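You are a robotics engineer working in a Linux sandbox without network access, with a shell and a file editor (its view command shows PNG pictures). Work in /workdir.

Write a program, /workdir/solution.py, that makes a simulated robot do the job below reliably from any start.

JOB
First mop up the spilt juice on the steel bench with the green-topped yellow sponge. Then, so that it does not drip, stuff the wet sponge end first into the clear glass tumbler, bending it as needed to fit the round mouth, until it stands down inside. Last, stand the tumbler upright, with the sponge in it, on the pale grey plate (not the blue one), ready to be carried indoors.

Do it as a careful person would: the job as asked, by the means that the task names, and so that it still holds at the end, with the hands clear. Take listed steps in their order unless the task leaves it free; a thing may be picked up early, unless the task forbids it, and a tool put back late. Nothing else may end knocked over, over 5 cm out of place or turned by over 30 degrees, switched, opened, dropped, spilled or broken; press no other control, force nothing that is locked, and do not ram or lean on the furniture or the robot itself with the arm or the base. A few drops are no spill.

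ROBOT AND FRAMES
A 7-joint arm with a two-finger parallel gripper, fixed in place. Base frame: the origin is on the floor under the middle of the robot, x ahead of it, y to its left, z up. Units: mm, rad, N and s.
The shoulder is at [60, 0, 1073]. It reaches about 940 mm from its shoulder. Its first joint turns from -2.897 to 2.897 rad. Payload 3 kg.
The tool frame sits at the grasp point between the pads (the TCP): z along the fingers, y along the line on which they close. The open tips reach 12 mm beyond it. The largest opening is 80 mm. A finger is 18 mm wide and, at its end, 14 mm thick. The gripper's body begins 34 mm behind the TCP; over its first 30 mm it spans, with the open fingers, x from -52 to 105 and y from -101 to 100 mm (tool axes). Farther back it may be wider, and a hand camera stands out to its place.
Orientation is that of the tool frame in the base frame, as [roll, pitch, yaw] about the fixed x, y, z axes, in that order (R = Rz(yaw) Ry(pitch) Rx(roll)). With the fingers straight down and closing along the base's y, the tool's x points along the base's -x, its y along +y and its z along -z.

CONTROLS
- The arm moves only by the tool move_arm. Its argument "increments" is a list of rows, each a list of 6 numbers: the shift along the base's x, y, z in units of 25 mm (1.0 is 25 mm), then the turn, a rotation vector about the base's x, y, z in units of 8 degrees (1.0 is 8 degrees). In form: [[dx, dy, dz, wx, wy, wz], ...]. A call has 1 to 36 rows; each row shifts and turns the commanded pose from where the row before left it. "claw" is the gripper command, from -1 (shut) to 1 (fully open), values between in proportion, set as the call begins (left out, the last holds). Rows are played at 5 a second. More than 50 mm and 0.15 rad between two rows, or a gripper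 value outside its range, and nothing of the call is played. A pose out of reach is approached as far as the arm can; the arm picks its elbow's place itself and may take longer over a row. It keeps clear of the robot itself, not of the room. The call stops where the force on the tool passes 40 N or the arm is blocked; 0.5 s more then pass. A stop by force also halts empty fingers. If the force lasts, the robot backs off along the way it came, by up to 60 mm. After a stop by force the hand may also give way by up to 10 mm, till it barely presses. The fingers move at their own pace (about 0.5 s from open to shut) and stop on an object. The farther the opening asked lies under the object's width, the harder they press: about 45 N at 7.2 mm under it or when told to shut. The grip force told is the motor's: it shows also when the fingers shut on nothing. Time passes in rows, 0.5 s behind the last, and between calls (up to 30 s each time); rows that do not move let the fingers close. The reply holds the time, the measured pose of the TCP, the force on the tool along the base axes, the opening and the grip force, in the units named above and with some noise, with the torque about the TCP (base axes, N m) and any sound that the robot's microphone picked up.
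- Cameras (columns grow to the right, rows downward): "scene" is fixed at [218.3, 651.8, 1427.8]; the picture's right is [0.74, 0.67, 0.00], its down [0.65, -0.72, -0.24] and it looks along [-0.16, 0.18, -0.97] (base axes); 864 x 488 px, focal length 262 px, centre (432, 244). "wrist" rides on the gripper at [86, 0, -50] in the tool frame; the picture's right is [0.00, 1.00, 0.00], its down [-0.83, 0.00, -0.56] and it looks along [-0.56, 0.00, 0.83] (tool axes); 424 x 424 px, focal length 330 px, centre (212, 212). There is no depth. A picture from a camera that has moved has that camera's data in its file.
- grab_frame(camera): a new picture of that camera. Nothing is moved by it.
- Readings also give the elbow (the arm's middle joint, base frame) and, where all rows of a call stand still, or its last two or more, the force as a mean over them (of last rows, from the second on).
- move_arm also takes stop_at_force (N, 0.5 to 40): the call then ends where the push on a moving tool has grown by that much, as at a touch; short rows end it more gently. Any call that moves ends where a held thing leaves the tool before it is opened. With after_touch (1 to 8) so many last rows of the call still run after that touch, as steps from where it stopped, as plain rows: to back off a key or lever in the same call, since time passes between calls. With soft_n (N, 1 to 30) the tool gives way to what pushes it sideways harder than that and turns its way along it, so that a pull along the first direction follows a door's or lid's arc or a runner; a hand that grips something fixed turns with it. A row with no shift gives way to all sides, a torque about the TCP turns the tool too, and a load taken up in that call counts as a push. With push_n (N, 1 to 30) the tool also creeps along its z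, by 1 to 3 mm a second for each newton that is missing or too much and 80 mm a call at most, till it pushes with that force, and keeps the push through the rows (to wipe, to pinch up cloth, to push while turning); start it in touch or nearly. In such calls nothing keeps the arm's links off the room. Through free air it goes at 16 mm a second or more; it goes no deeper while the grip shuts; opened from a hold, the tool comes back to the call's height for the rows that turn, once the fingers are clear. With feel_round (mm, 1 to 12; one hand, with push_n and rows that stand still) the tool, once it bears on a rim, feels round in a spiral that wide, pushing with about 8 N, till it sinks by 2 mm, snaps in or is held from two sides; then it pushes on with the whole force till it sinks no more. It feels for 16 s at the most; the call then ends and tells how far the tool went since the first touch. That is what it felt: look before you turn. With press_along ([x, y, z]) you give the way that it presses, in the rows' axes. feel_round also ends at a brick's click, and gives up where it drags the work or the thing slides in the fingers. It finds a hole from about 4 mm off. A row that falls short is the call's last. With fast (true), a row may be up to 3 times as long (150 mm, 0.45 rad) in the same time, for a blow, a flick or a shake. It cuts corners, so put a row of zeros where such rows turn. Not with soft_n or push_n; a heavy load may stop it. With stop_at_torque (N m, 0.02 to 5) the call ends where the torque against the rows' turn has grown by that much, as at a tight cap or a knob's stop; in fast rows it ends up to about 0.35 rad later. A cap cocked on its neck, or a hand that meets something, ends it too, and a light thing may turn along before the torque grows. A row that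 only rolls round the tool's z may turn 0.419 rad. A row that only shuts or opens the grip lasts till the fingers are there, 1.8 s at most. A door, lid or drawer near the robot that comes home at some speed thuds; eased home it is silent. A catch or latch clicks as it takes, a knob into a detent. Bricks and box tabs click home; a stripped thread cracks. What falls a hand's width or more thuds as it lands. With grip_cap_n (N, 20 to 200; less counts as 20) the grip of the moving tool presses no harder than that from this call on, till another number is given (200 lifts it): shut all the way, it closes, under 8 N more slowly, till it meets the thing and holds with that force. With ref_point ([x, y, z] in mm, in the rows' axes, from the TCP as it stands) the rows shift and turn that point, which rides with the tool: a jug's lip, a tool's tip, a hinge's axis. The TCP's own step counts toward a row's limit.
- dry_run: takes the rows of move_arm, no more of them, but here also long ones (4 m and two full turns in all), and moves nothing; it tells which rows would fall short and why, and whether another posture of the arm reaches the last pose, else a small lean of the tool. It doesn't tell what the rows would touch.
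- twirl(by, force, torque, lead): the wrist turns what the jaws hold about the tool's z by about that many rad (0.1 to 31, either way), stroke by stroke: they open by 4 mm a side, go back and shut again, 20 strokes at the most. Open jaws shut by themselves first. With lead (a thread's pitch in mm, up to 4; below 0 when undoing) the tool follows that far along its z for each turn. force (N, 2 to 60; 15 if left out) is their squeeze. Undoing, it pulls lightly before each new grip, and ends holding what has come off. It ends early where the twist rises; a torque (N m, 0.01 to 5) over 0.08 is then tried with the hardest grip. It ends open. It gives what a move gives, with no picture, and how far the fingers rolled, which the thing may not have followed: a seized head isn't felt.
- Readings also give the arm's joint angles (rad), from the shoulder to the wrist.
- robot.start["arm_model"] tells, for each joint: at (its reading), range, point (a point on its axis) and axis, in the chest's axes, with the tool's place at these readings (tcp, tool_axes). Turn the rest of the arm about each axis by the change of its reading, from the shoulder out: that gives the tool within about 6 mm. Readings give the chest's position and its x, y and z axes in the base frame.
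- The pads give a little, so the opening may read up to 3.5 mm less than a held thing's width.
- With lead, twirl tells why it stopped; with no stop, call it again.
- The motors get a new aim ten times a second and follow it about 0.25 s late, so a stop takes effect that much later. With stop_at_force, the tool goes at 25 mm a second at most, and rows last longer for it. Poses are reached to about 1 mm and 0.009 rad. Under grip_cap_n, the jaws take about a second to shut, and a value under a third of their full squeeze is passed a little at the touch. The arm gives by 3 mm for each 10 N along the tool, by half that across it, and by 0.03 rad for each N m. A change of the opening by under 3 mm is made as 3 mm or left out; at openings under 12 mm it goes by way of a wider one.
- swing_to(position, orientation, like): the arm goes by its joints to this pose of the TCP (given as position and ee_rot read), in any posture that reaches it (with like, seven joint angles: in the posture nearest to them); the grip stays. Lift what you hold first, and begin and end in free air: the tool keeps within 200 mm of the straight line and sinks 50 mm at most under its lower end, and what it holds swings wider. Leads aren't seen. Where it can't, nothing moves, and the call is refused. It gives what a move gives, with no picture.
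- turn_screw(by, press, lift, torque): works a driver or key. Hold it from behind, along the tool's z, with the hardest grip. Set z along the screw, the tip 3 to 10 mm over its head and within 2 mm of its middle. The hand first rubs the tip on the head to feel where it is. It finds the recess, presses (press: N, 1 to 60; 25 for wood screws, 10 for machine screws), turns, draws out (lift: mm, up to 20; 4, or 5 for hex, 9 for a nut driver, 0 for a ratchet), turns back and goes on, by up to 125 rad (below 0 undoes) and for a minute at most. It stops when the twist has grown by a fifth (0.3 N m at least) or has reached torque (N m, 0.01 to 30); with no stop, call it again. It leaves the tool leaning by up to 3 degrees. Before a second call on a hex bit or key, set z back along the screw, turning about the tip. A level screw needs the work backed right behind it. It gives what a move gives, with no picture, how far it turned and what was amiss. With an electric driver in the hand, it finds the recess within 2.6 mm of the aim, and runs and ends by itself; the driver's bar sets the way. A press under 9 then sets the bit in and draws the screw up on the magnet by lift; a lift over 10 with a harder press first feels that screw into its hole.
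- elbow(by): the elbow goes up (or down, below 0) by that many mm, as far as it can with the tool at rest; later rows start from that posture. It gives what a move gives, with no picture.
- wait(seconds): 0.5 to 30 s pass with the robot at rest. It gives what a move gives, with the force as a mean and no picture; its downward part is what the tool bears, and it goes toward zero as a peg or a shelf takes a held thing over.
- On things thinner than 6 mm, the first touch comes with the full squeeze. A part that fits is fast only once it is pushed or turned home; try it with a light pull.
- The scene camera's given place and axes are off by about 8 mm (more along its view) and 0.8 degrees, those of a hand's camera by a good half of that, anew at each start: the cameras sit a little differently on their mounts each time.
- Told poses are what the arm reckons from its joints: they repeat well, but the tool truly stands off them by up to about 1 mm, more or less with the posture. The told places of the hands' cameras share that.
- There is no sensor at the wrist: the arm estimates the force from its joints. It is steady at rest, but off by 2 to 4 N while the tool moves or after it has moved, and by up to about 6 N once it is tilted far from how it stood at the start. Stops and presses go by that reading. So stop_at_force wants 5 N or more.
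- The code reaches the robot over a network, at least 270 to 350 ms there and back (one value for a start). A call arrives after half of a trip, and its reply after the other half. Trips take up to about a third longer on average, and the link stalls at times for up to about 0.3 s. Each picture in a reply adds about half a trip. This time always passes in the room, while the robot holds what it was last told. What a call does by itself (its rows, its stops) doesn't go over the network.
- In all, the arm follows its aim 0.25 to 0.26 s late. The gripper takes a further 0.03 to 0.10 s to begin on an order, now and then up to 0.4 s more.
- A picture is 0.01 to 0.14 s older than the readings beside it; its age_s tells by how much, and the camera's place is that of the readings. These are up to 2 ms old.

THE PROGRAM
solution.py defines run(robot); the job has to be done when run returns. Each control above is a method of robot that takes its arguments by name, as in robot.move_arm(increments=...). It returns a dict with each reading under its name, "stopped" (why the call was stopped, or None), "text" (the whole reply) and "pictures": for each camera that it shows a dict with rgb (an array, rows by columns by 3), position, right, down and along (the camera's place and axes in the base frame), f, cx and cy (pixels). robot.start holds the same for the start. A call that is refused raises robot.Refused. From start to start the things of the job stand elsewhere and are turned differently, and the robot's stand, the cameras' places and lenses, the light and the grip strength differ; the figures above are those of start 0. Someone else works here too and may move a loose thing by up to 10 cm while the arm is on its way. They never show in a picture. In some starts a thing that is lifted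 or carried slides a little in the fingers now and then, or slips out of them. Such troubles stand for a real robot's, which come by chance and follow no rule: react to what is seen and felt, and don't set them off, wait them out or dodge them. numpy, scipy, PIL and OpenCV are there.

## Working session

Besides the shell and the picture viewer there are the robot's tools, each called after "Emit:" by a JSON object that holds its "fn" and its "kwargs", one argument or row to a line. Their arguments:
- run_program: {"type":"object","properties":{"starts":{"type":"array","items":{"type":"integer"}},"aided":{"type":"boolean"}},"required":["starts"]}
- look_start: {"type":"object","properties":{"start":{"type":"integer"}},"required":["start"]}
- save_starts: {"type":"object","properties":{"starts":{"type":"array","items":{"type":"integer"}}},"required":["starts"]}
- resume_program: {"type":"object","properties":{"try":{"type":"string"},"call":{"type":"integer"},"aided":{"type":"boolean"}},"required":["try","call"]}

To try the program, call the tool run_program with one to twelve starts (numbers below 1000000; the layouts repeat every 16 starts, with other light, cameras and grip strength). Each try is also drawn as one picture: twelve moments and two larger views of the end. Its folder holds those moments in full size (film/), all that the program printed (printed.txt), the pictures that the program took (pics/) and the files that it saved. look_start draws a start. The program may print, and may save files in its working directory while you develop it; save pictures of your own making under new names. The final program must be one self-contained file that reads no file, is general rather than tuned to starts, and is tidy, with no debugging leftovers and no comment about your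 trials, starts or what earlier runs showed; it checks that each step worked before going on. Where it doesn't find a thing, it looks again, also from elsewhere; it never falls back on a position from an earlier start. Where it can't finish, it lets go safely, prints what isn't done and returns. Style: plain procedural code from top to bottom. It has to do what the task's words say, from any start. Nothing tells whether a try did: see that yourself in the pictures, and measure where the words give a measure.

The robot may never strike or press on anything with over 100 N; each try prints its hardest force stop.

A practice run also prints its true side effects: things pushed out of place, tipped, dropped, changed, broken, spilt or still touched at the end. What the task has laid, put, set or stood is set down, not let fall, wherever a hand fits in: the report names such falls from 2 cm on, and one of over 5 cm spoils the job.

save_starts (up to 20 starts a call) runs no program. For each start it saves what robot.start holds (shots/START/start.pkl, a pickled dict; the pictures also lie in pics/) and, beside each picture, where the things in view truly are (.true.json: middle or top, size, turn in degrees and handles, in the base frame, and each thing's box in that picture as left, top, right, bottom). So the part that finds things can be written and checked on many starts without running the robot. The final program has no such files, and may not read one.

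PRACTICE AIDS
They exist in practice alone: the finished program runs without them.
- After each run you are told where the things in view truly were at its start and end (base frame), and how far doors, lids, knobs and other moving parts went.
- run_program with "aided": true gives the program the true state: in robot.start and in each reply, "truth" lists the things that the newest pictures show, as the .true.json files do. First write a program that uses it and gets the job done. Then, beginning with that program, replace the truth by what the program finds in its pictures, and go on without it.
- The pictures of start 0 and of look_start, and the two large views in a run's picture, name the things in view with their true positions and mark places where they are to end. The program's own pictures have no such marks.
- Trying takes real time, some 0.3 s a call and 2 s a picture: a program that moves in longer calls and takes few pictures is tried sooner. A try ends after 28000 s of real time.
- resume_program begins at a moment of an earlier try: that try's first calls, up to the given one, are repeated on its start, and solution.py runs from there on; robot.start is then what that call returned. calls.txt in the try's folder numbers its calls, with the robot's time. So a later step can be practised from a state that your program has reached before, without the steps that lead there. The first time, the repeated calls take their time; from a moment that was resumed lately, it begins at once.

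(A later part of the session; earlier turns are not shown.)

View /workdir/pics/sc0.png

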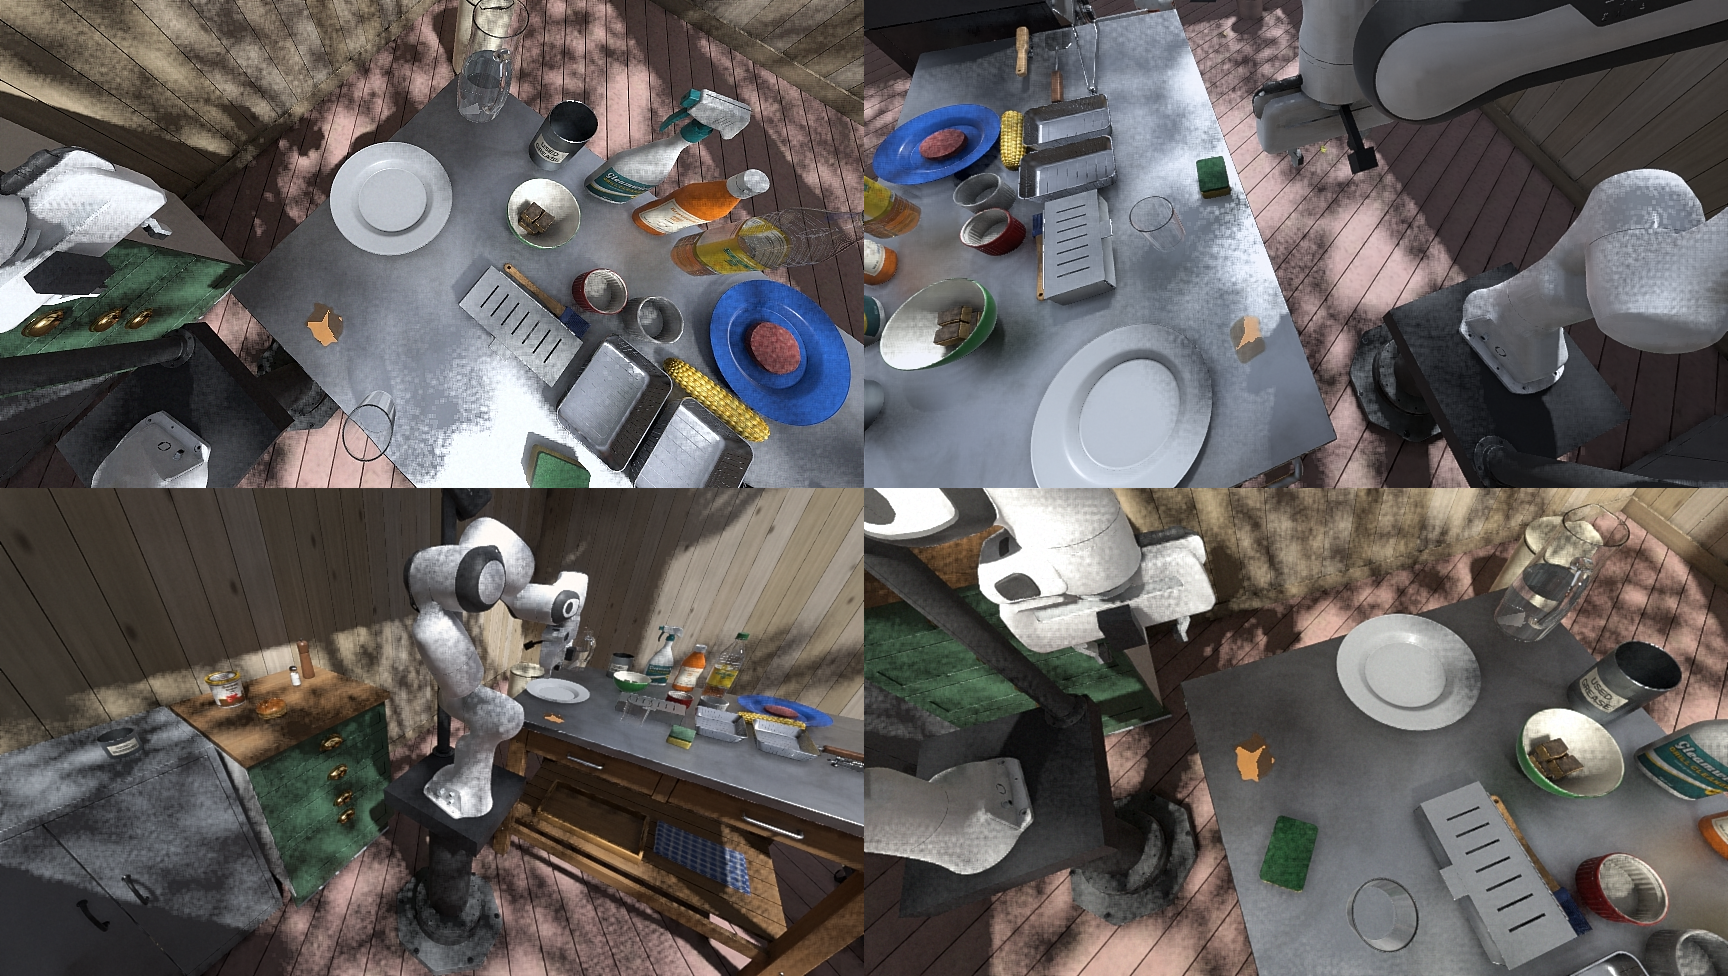

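View /workdir/pics/sc1.png

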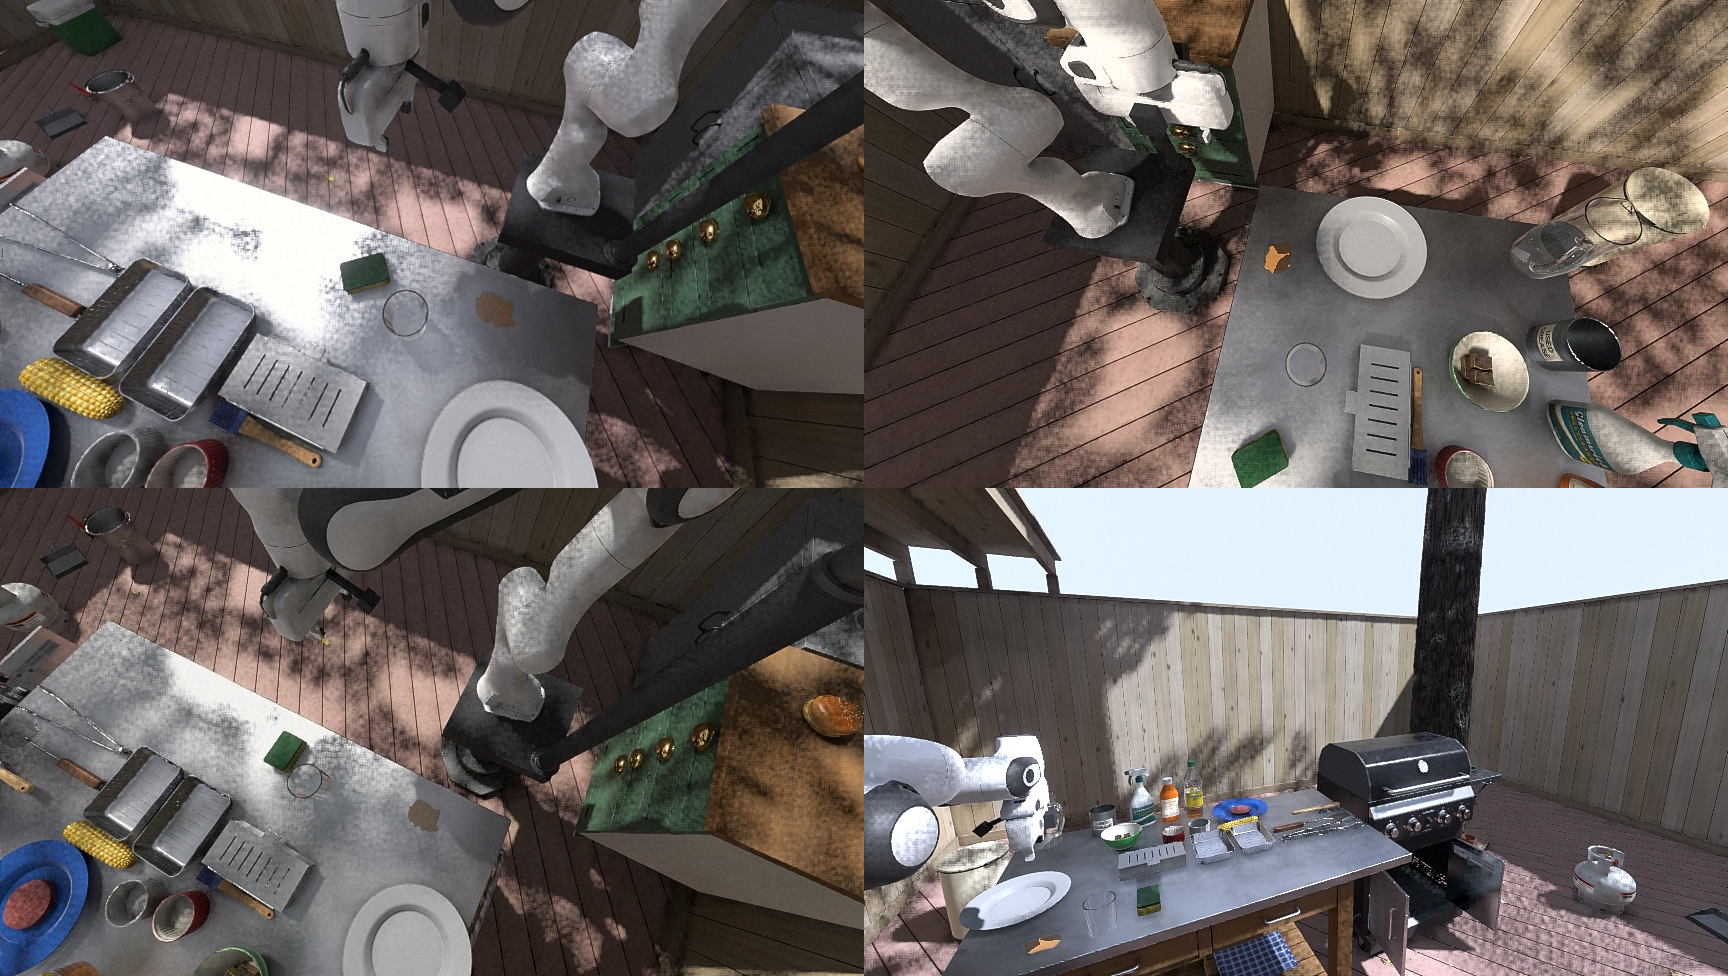

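View /workdir/pics/sc2.png

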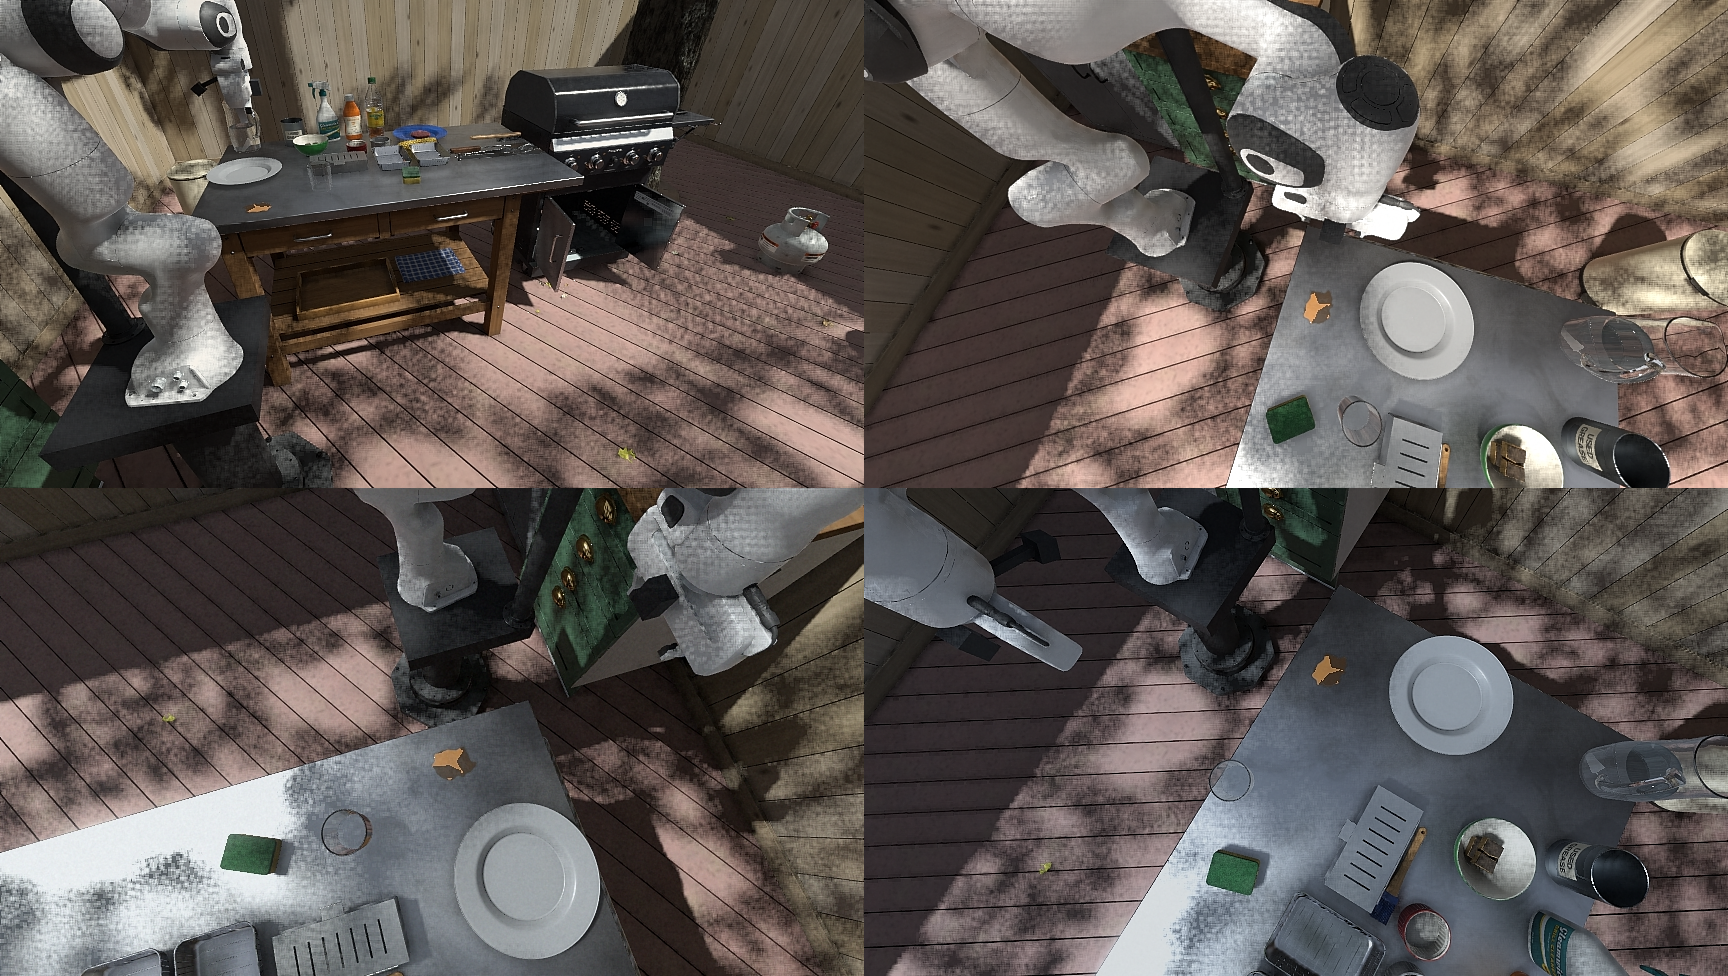

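View /workdir/pics/sc3.png

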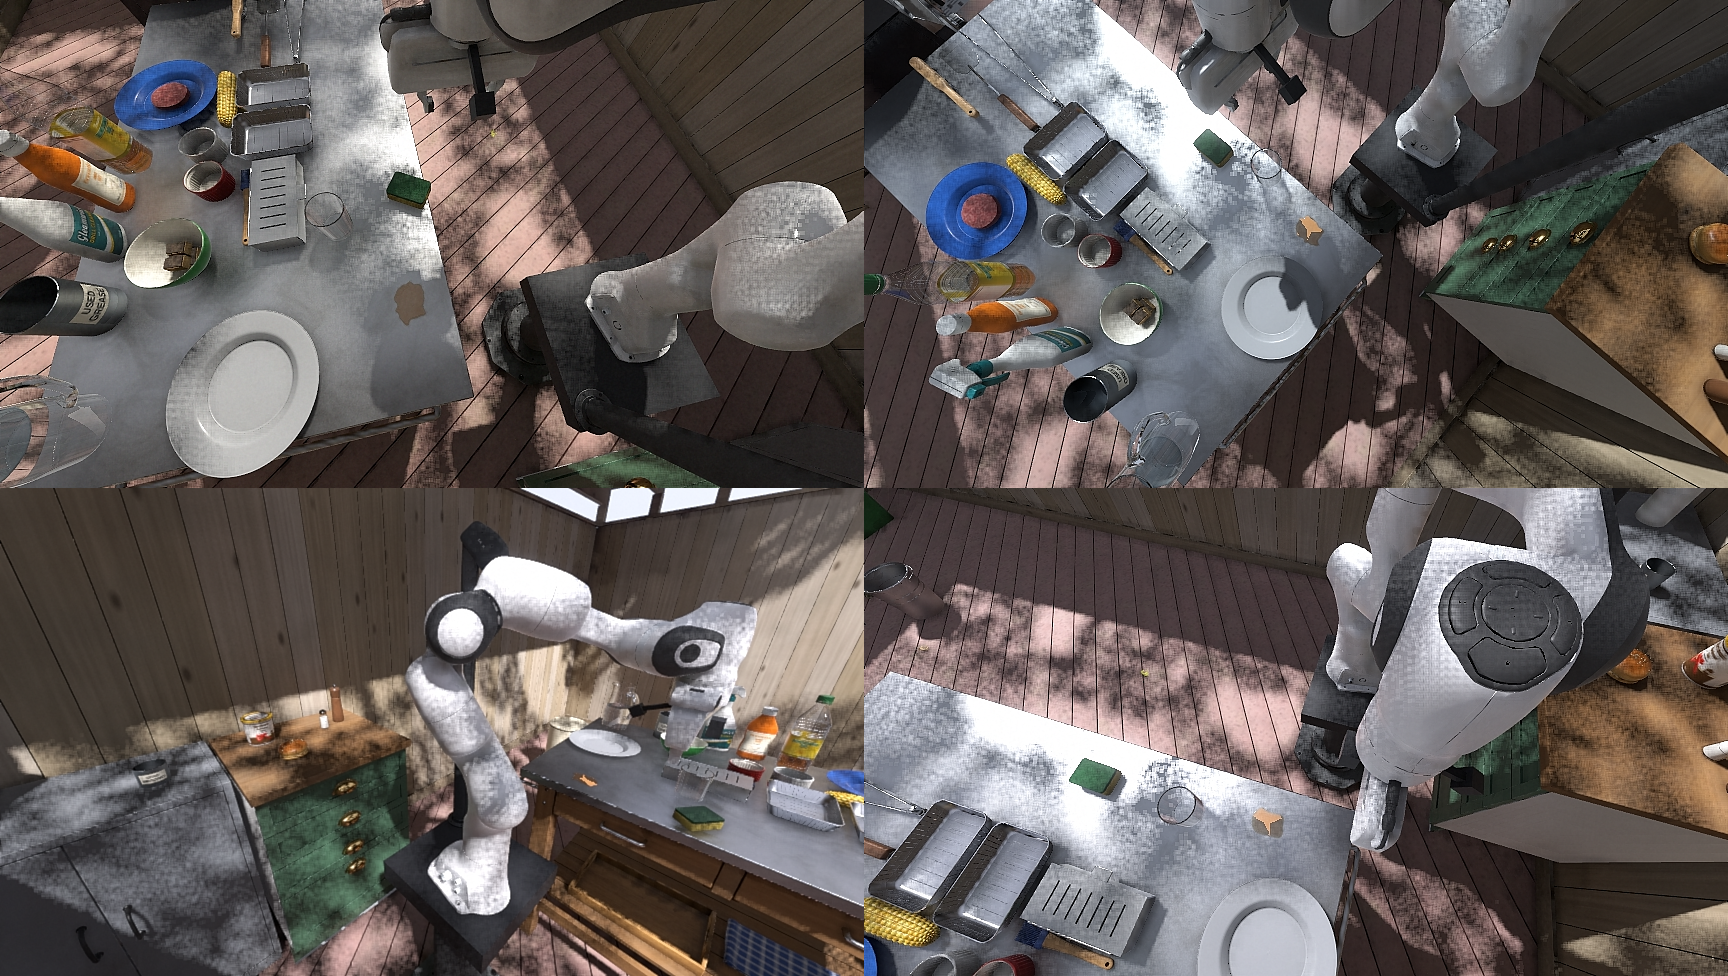

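View /workdir/pics/wr.png

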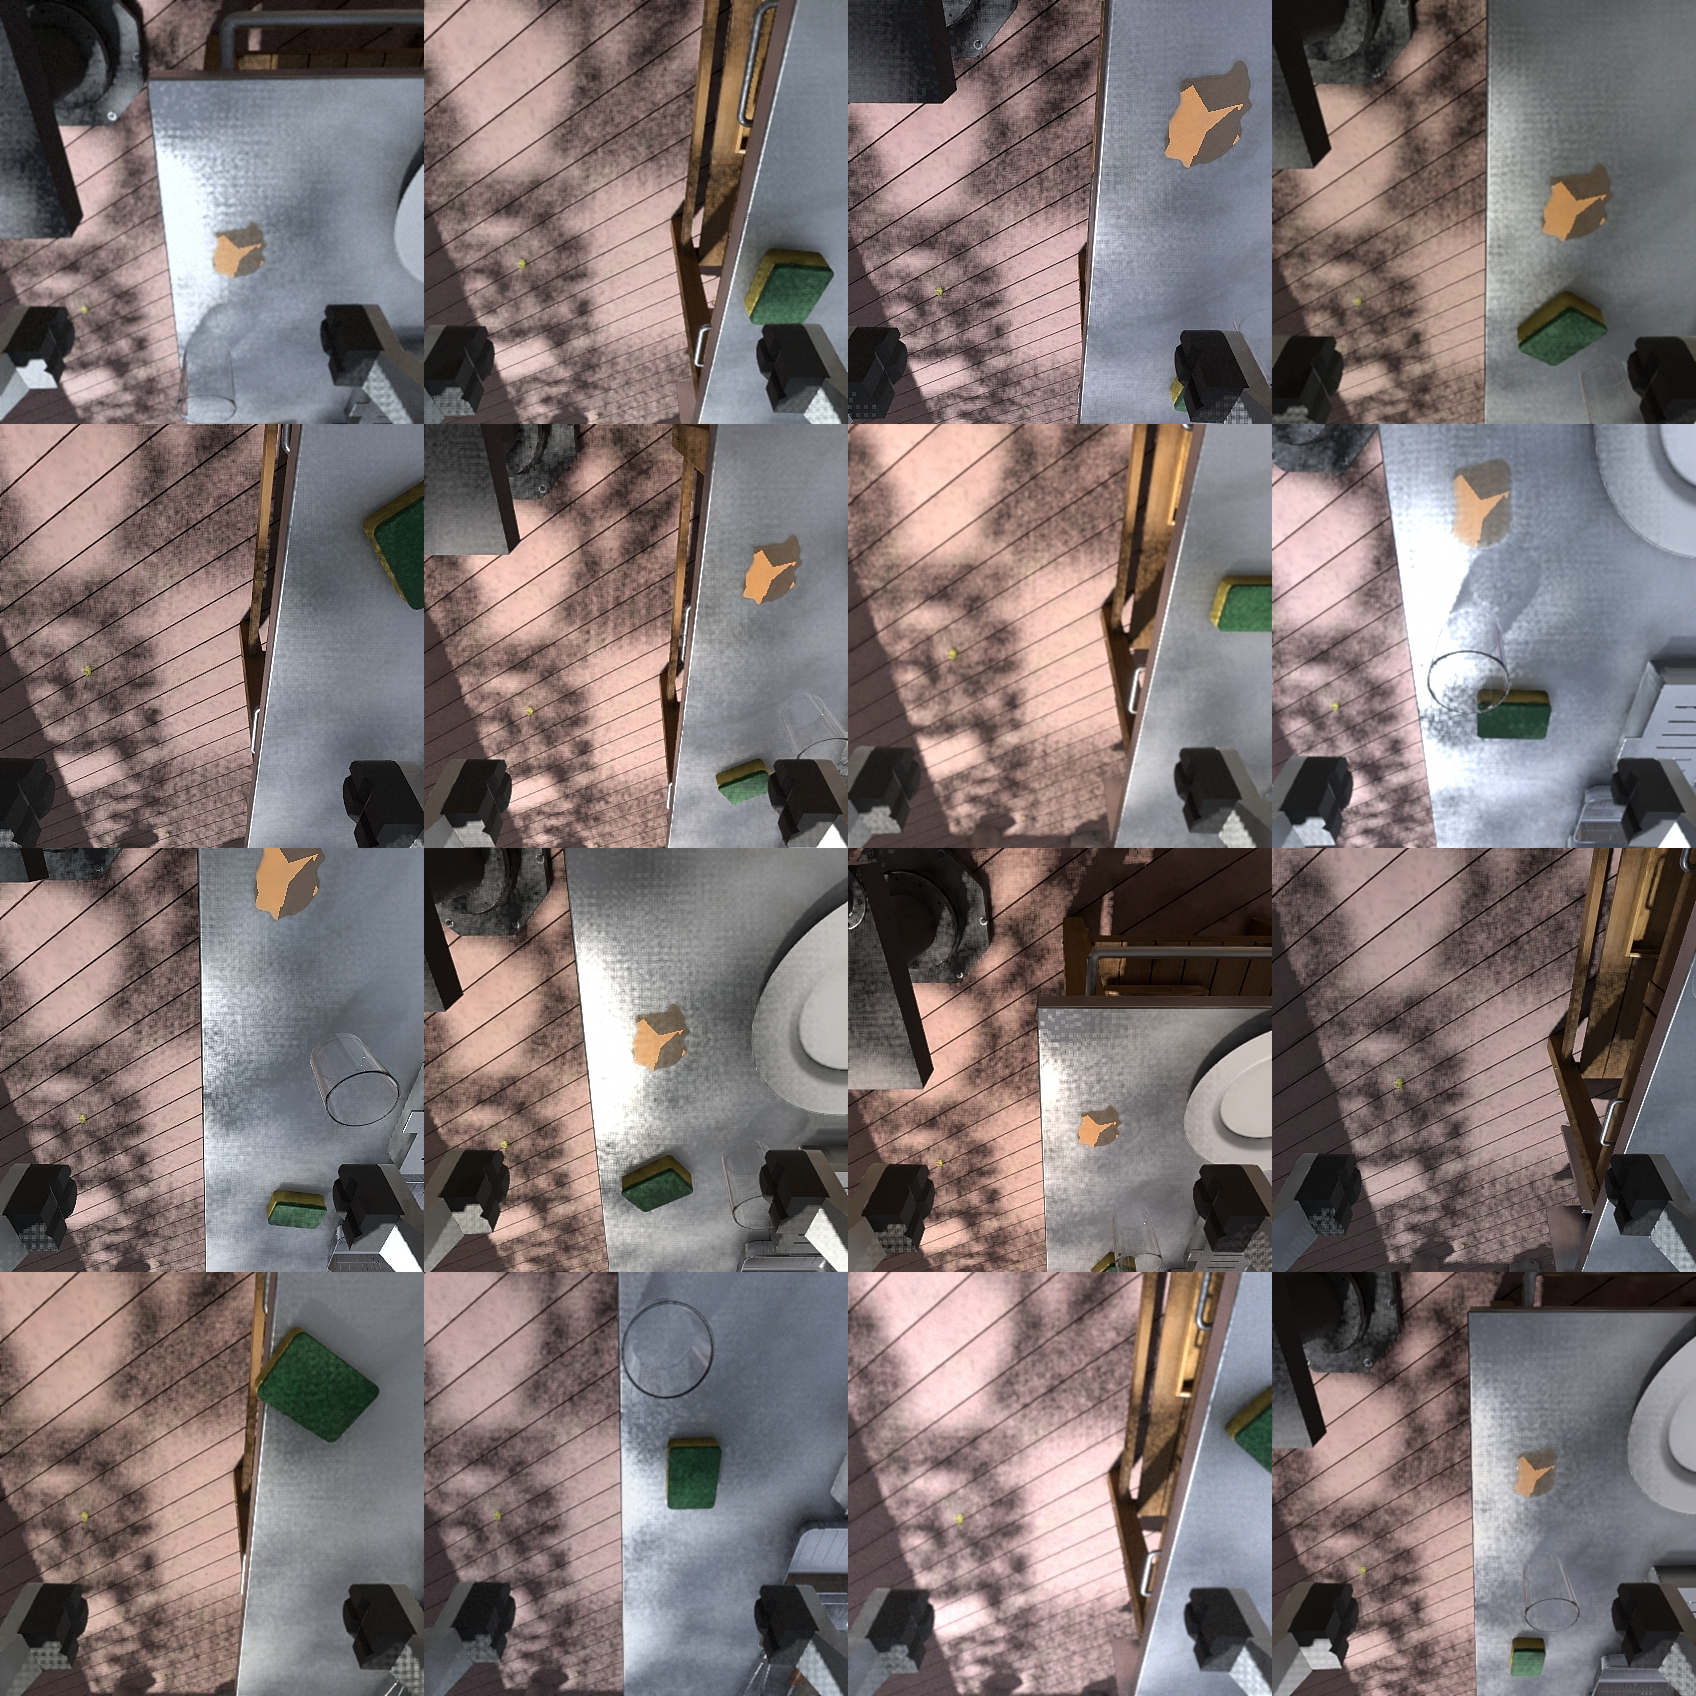

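```bash
mkdir -p /workdir/dev; cd /workdir; cat > dev/base.py <<'EOF'
import numpy as np, cv2, time, pickle
from scipy.spatial.transform import Rotation as Rot
S = {}
def pose(r):
    return np.array(r["position"], float), Rot.from_euler("xyz", r["ee_rot"]).as_matrix()
def tool(az, tilt, roll=0.0):
    """camera side towards azimuth az (deg); tilt>0: fingers point towards az"""
    return (Rot.from_euler("z", az, degrees=True) * Rot.from_euler("y", -tilt, degrees=True) * Rot.from_euler("x", 180+roll, degrees=True)).as_matrix()
def rows_to(p0, R0, p1, R1, step=40.0, turn=0.13):
    d = np.array(p1, float) - p0
    w = Rot.from_matrix(R1 @ R0.T).as_rotvec()
    n = int(max(1, np.ceil(np.linalg.norm(d) / step), np.ceil(np.linalg.norm(w) / turn)))
    return [list(d / n / 25) + list(np.degrees(w) / n / 8)] * n
def note(r, tag=""):
    S["r"] = r
    print(tag, "t", r["clock"], "p", r["position"], "rot", r["ee_rot"], "F", r["force"], "T", r["torque"], "open", r["opening"], "gf", r["gripper_force"], "q", r["joint angles"], "stop", r["stopped"], list(r.get("pictures", {})))
    return r
def go(robot, p, R=None, step=40.0, turn=0.13, tag="", **kw):
    p0, R0 = pose(S["r"])
    rows = rows_to(p0, R0, p, R0 if R is None else R, step, turn)
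    while rows:
        r = note(robot.move_arm(increments=rows[:36], **kw), tag)
        rows = rows[36:]
        if r["stopped"]: break
    return r
def truth(r, name):
    for t in r["truth"] if isinstance(r["truth"], list) else r["truth"]["things"]:
        if t["name"] == name: return t
EOF
cat > dev/e1.py <<'EOF'
def run(robot):
    note(robot.start)
    print(robot.start["truth"])
    t = truth(robot.start, "tumbler"); c = np.array(t["centre"])
    t0=time.time()
    r = go(robot, [300, 450, 1150], tool(225, 0))
    print(r["text"]); print(r.keys(), time.time()-t0)
    r = go(robot, [300, 450, 1150], tool(270, 0))
    r = robot.grab_frame(camera="wrist"); print(r.keys(), r["text"], time.time()-t0)
    print(robot.dry_run(increments=[[0,0,-4,0,0,0],[0,30,0,0,0,0]]))
    go(robot, [c[0], c[1]-20, 1030], tool(270, 0))
    robot.grab_frame(camera="wrist")
    go(robot, [c[0], c[1]-60, 1000], tool(270, -25))
    robot.grab_frame(camera="wrist")
    go(robot, [c[0], c[1]-90, 960], tool(270, -40))
    robot.grab_frame(camera="wrist")
    robot.grab_frame(camera="scene")
    go(robot, [c[0], c[1], 1100], tool(270, 0))
    go(robot, [c[0], c[1]-30, 1150], tool(270, 34))
    robot.grab_frame(camera="wrist")
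    go(robot, [c[0], c[1]+100, 1200], tool(270, -30))
    go(robot, [c[0]-100, c[1]+100, 1200], tool(290, -100))
    robot.grab_frame(camera="wrist")
    robot.grab_frame(camera="scene")
    print(time.time()-t0)
EOF
cat dev/base.py dev/e1.py > solution.py
```

```text
(no output)
```

Emit:
{"fn": "run_program", "kwargs": {
  "starts": [13],
  "aided": true
}}

```text
start 13: the program ran to its end; ended at 23 s after 18 calls; force stops 0; side effects: none; picture: runs/002_start13/film.png
truly, at the start (base frame, mm): sponge middle [451.0, 536.0, 876.0]; glass top [283.0, 487.0, 872.0], turned 103.0 degrees; tumbler middle [283.0, 487.0, 906.0], turned 103.0 degrees; serving plate middle [30.0, 750.0, 872.0], turned 0.0 degrees; smoker box lid middle [380.0, 786.0, 908.0], turned to -0.0 degrees (shut 0.0, open 110.0)
truly, at the end (base frame, mm): sponge middle [451.0, 536.0, 876.0]; tumbler middle [283.0, 487.0, 906.0], turned 103.0 degrees; serving plate middle [30.0, 750.0, 872.0], turned 0.0 degrees; smoker box lid middle [380.0, 786.0, 908.0], turned to -0.0 degrees (shut 0.0, open 110.0); smoker box middle [380.0, 790.0, 883.0], turned 0.0 degrees
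truly, parts that move: smoker box lid turns from 0 (shut) to 110 (open) degrees: -0 at the start, -0 to -0 on the way, -0 at the end; left bench drawer slides from 0 (shut) to 380 (open) mm: 0 at the start, 0 to 0 on the way, 0 at the end
 2 (row 2: the arm is stretched; short by 453.0 mm and 0.0 rad; no clear posture reaches the last pose from here)', 'would fall short': 'row 2 (row 2: the arm is stretched; short by 453.0 mm and 0.0 rad; no clear posture reaches the last pose from here)', 'truth': [{'name': 'sponge', 'centre': [451.0, 536.0, 876.0], 'corners': [[495.0, 568.0, 877.0], [405.0, 564.0, 889.0], [407.0, 504.0, 863.0], [497.0, 508.0, 863.0]], 'top_z': 892.0}, {'name': 'glass', 'top': [283.0, 487.0, 872.0], 'size': [49.0, 49.0], 'yaw': 103.0}, {'name': 'tumbler', 'centre': [283.0, 487.0, 906.0], 'size': [80.0, 78.0, 92.0], 'yaw': 103.0, 'tilt': 0, 'foot_top_z': [860.0, 952.0]}, {'name': 'serving plate', 'centre': [30.0, 750.0, 872.0], 'size': [270.0, 266.0, 25.0], 'yaw': 0.0, 'tilt': 0, 'foot_top_z': [860.0, 885.0]}, {'name': 'smoker box lid', 'centre': [380.0, 786.0, 908.0], 'handles': [[380.0, 724.0, 908.0]], 'moves': 'turns', 'axis': [-1.0, 0.0, 0.0], 'pivot': [380.0, 841.0, 907.0], 'now': -0.0, 'shut_open': [0.0, 110.0]}, {'name': 'smoker box', 'centre': [380.0, 790.0, 883.0], 'size': [220.0, 100.0, 46.0], 'yaw': 0.0, 'tilt': 0, 'foot_top_z': [860.0, 906.0]}], 'pictures': {}}
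 t 6.7 p [282.7, 467.1, 1030.9] rot [-3.14, 0.003, -1.576] F [-0.6, -0.6, -2.6] T [-0.02, -0.14, -0.07] open 79.9 gf 0.1 q [1.119, -0.047, 0.007, 2.236, 0.0, 0.949, -0.438] stop None []
 t 8.7 p [283.2, 426.3, 999.6] rot [-3.138, 0.435, -1.562] F [-1.4, -0.4, -1.1] T [-0.16, -0.17, -0.03] open 79.9 gf 0.0 q [1.267, -0.218, -0.18, 2.639, 0.464, 0.365, -0.901] stop None []
 t 10.8 p [282.8, 397.7, 960.1] rot [3.136, 0.695, -1.58] F [-3.6, -1.6, -1.2] T [0.1, -0.35, -0.47] open 79.9 gf 0.1 q [1.721, -0.209, -0.59, 2.677, 1.531, 0.176, -1.932] stop None []
 t 14.0 p [283.4, 486.8, 1099.7] rot [3.138, -0.002, -1.569] F [-1.5, -0.8, -2.3] T [0.07, -0.18, -0.04] open 79.9 gf 0.1 q [1.133, -0.056, 0.007, 2.059, 0.002, 1.14, -0.435] stop None []
 t 15.9 p [282.1, 456.7, 1150.6] rot [-3.138, -0.59, -1.57] F [-1.4, 0.9, -1.4] T [-0.07, -0.21, 0.09] open 79.9 gf 0.1 q [1.166, 0.206, 0.051, 1.569, -0.22, 1.92, -0.368] stop None []
 t 19.0 p [283.4, 586.7, 1199.5] rot [3.14, 0.525, -1.569] F [-1.9, -0.9, -2.8] T [-0.04, -0.28, -0.24] open 79.9 gf 0.0 q [1.105, -0.056, 0.065, 1.969, 0.297, 0.759, -0.571] stop None []
 t 21.8 p [183.2, 587.8, 1200.8] rot [-0.007, 1.394, 1.916] F [-1.8, -1.3, -2.5] T [0.04, -0.02, -0.28] open 79.9 gf 0.1 q [1.351, -0.14, -0.157, 2.351, 2.283, 1.054, -2.498] stop None []
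16.34688949584961
```

```bash
cd /workdir; ls runs/002_start13 runs/002_start13/pics; cat runs/002_start13/calls.txt | cut -c1-200| head -30; head -c 3500 runs/002_start13/printed.txt | tail -c 2400
cat > dev/mont.py <<'EOF'
import sys,cv2,numpy as np
out=sys.argv[1]; cols=int(sys.argv[2]); sc=float(sys.argv[3])
ims=[cv2.imread(f) for f in sys.argv[4:]]
ims=[cv2.resize(i,None,fx=sc,fy=sc,interpolation=cv2.INTER_AREA if sc<1 else cv2.INTER_CUBIC) for i in ims]
h=max(i.shape[0] for i in ims); w=max(i.shape[1] for i in ims)
rows=(len(ims)+cols-1)//cols
M=np.zeros((rows*h,cols*w,3),np.uint8)
for k,(i,f) in enumerate(zip(ims,sys.argv[4:])):
    cv2.putText(i,f.split('/')[-1][:-4],(3,14),0,0.45,(0,255,255),1)
    M[k//cols*h:k//cols*h+i.shape[0],k%cols*w:k%cols*w+i.shape[1]]=i
cv2.imwrite(out,M)
EOF
python3 dev/mont.py pics/m.png 3 1.2 $(ls runs/002_start13/pics/*wrist.png | tail -6)
```

```text
runs/002_start13:
calls.txt
film
film.png
pics
printed.txt
solution.py

runs/002_start13/pics:
000_scene.json
000_scene.png
000_wrist.json
000_wrist.png
003_wrist.json
003_wrist.png
007_wrist.json
007_wrist.png
009_wrist.json
009_wrist.png
012_wrist.json
012_wrist.png
013_scene.json
013_scene.png
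016_wrist.json
016_wrist.png
020_wrist.json
020_wrist.png
021_scene.json
021_scene.png
1 2.1 s move_arm
2 4.3 s move_arm
3 4.6 s grab_frame
4 5.1 s dry_run
5 6.7 s move_arm
6 7.0 s grab_frame
7 8.7 s move_arm
8 9.0 s grab_frame
9 10.8 s move_arm
10 11.1 s grab_frame
11 11.5 s grab_frame
12 14.0 s move_arm
13 15.9 s move_arm
14 16.2 s grab_frame
15 19.0 s move_arm
16 21.8 s move_arm
17 22.1 s grab_frame
18 22.6 s grab_frame
, 1.255, 0.295] stop None []
clock: 2.1
position: [300.3, 450.4, 1149.4]
ee_rot: [-3.142, -0.002, -2.354]
force: [-0.4, 0.2, -1.7]
torque: [-0.19, -0.18, -0.01]
opening: 79.9
gripper_force: 0.0
joint angles: [1.089, -0.155, -0.009, 2.044, 0.0, 1.255, 0.295]
elbow: [75.8, 28.2, 1398.0]
joints allow a turn about the tool's z of: [1.745, -4.014]
chest position: [-0.1, -0.1, 1073.0]
chest axes: [[1.0, 0.0, 0.0], [0.0, 1.0, 0.0], [0.0, 0.0, 1.0]]
dict_keys(['stopped', 'text', 'clock', 'position', 'ee_rot', 'force', 'torque', 'opening', 'gripper_force', 'joint angles', 'elbow', "joints allow a turn about the tool's z of", 'chest position', 'chest axes', 'truth', 'pictures']) 1.225496530532837
 t 4.3 p [300.6, 449.9, 1149.9] rot [-3.14, 0.003, -1.572] F [-0.2, -0.8, -1.6] T [-0.13, -0.08, -0.02] open 79.9 gf 0.2 q [1.119, -0.162, -0.037, 2.051, -0.005, 1.248, -0.483] stop None []
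dict_keys(['stopped', 'text', 'taken', 'truth', 'pictures']) taken 3.059246301651001
{'stopped': None, 'text': 'would fall short: row 2 (row 2: the arm is stretched; short by 453.0 mm and 0.0 rad; no clear posture reaches the last pose from here)', 'would fall short': 'row 2 (row 2: the arm is stretched; short by 453.0 mm and 0.0 rad; no clear posture reaches the last pose from here)', 'truth': [{'name': 'sponge', 'centre': [451.0, 536.0, 876.0], 'corners': [[495.0, 568.0, 877.0], [405.0, 564.0, 889.0], [407.0, 504.0, 863.0], [497.0, 508.0, 863.0]], 'top_z': 892.0}, {'name': 'glass', 'top': [283.0, 487.0, 872.0], 'size': [49.0, 49.0], 'yaw': 103.0}, {'name': 'tumbler', 'centre': [283.0, 487.0, 906.0], 'size': [80.0, 78.0, 92.0], 'yaw': 103.0, 'tilt': 0, 'foot_top_z': [860.0, 952.0]}, {'name': 'serving plate', 'centre': [30.0, 750.0, 872.0], 'size': [270.0, 266.0, 25.0], 'yaw': 0.0, 'tilt': 0, 'foot_top_z': [860.0, 885.0]}, {'name': 'smoker box lid', 'centre': [380.0, 786.0, 908.0], 'handles': [[380.0, 724.0, 908.0]], 'moves': 'turns', 'axis': [-1.0, 0.0, 0.0], 'pivot': [380.0, 841.0, 907.0], 'now': -0.0, 'shut_open': [0.0, 110.0]}, {'name': 'smoker box', 'centre': [380.0, 790.0, 883.0], 'size': [220.0, 100.0, 46.0], 'yaw': 0.0, 'tilt': 0, 'foot_top_z': [860.0, 906.0]}], 'pictures': {}}
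 t 6.7 p [282.7, 467.1, 1030.9] rot [-3.14, 0.003, -1.576] F [-0.6, -0.6, -2.6] T [-0.02, -0.14, -0.07] open 79.9 gf 0.1 q [1.119, -0.047, 0.007, 2.236, 0.0, 0.949, -0.438] stop None []
 t 8.7 p [283.2, 426.
```

View /workdir/pics/m.png

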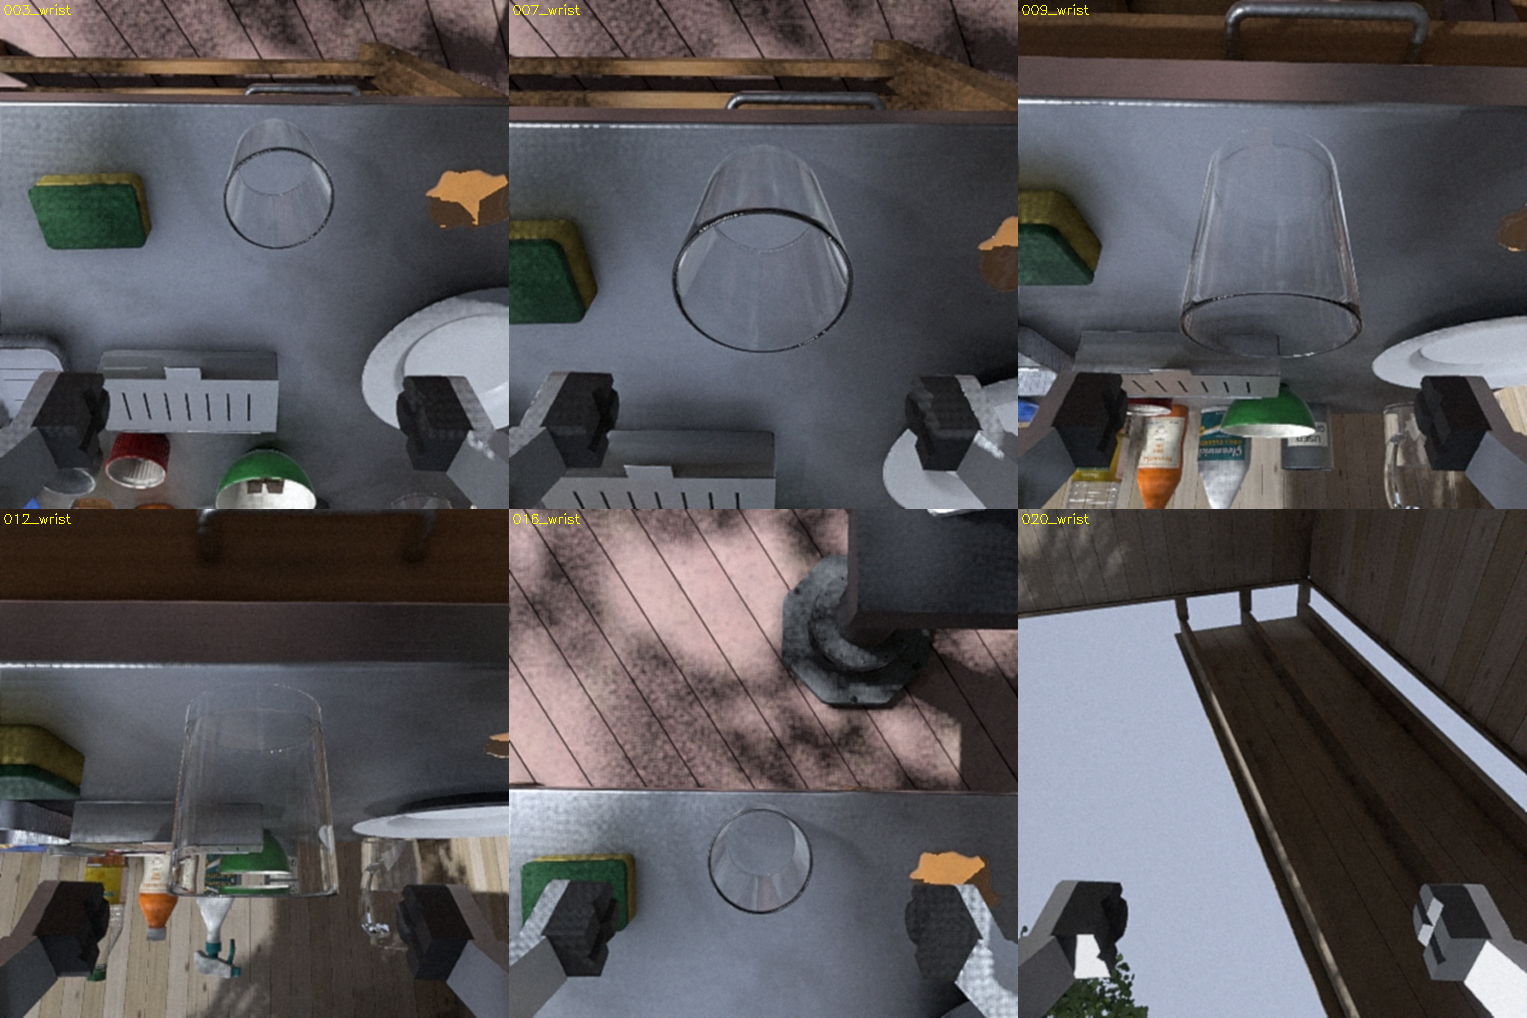

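View /workdir/runs/002_start13/film.png

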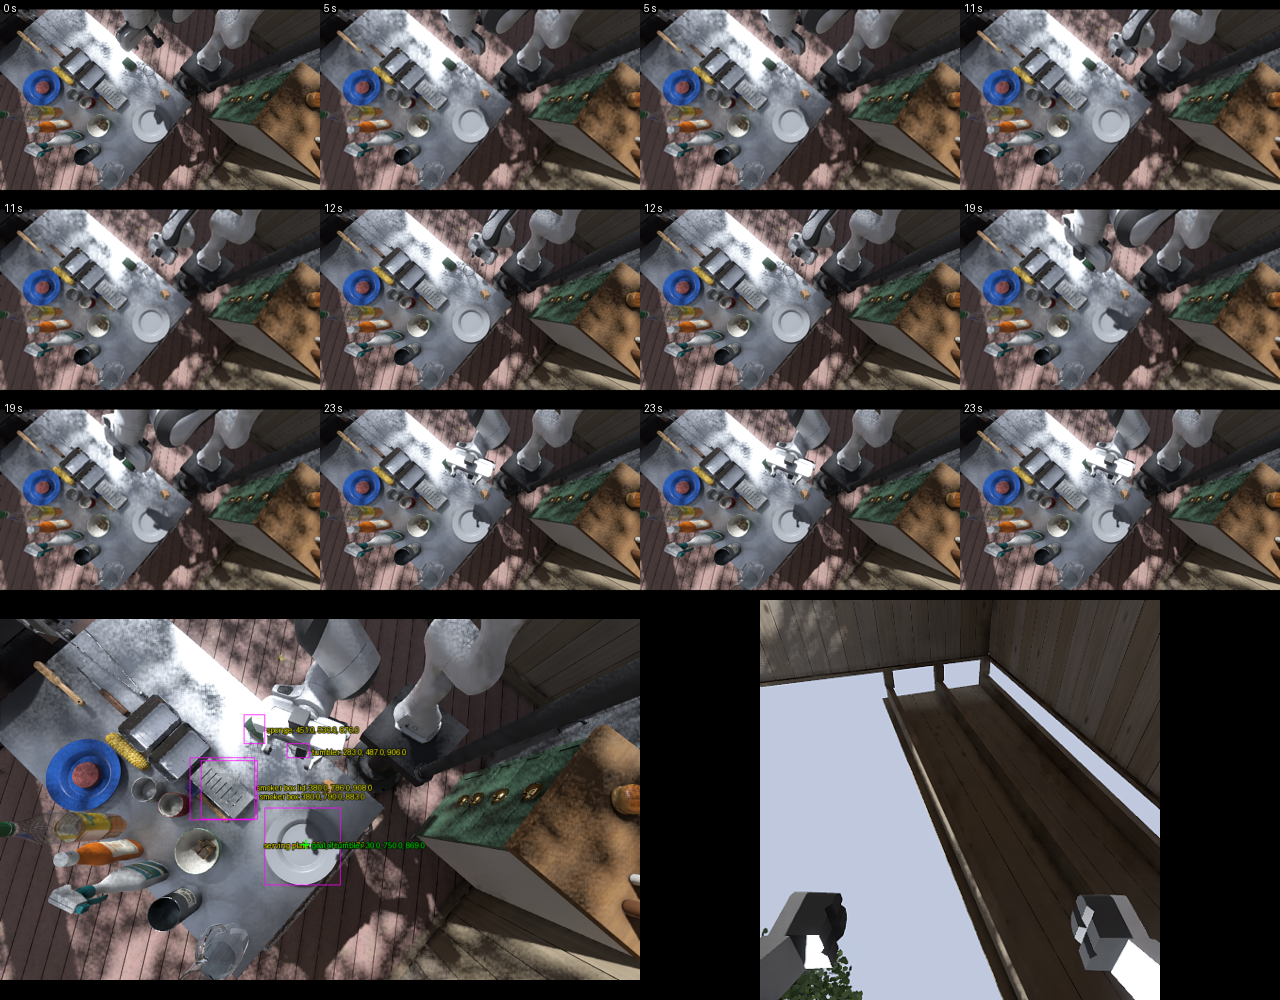

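```bash
cd /workdir; cat > dev/io_.py <<'EOF'
import json,cv2,numpy as np,glob
def load(f):
    d=json.load(open(f[:-4]+'.json')); d={k:(np.array(v,float) if isinstance(v,list) else v) for k,v in d.items()}
    d['rgb']=cv2.imread(f)[...,::-1].copy(); return d
def proj(c,P):
    v=np.asarray(P,float)-c['position']; z=v@c['along']
    return np.stack([c['cx']+c['f']*(v@c['right'])/z, c['cy']+c['f']*(v@c['down'])/z],-1)
def circ(c,r,z,n=90):
    a=np.linspace(0,2*np.pi,n); return np.stack([c[0]+r*np.cos(a),c[1]+r*np.sin(a),0*a+z],-1)
EOF
python3 - <<'EOF'
import sys; sys.path.insert(0,'dev')
from io_ import *
out=[]
for n in ['007','009','012']:
    c=load(f'runs/002_start13/pics/{n}_wrist.png')
    im=cv2.resize(c['rgb'],None,fx=2,fy=2,interpolation=cv2.INTER_CUBIC)
    im=np.clip(im*1.5,0,255).astype(np.uint8)
    for r,z in [(39.5,952),(35,860)]:
        for p in proj(c,circ((283,487),r,z,40)): cv2.circle(im,tuple(np.round(p*2).astype(int)),1,(255,0,0),-1)
    out.append(im[150:700,220:650])
cv2.imwrite('pics/m.png',np.hstack(out)[...,::-1])
EOF
cat > dev/e2.py <<'EOF'
def sp(r):
    t = truth(r, "sponge"); print("   sponge", t and {k: t[k] for k in t if k != "name"}); return t
def pic(robot, cams=("wrist", "scene")):
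    for c in cams: r = robot.grab_frame(camera=c)
    sp(r); print("   ", truth(r, "tumbler")); return r
def run(robot):
    note(robot.start)
    t = sp(robot.start); c = np.array(t["centre"])
    az = 181.0
    f = np.array([np.cos(np.radians(az)), np.sin(np.radians(az)), 0])
    az = 2.5; f = np.array([np.cos(np.radians(az)), np.sin(np.radians(az)), 0])
    az = 182.5; f = -f
    go(robot, [c[0]+40, c[1], 1100], tool(az, 0))
    R = tool(az, 40)
    g = c - 30 * f; g[2] = 879
    go(robot, g + [0, 0, 110], R)
    pic(robot)
    go(robot, g + [0, 0, 40], R)
    pic(robot, ("wrist",))
    go(robot, g, R, step=10, stop_at_force=8)
    pic(robot)
    for o in (60, 50, 44):
        note(robot.move_arm(increments=[[0]*6]*3, claw=o/40-1))
        pic(robot, ("wrist",))
    go(robot, g + [0, 0, 30], R, step=10)
    pic(robot)
    go(robot, g + [0, 0, 140], R)
    go(robot, [300, 560, 1020], tool(az, 40))
    go(robot, [130, 540, 1020], tool(az, 40))
    pic(robot)
EOF
cat dev/base.py dev/e2.py > solution.py
```

```text
(no output)
```

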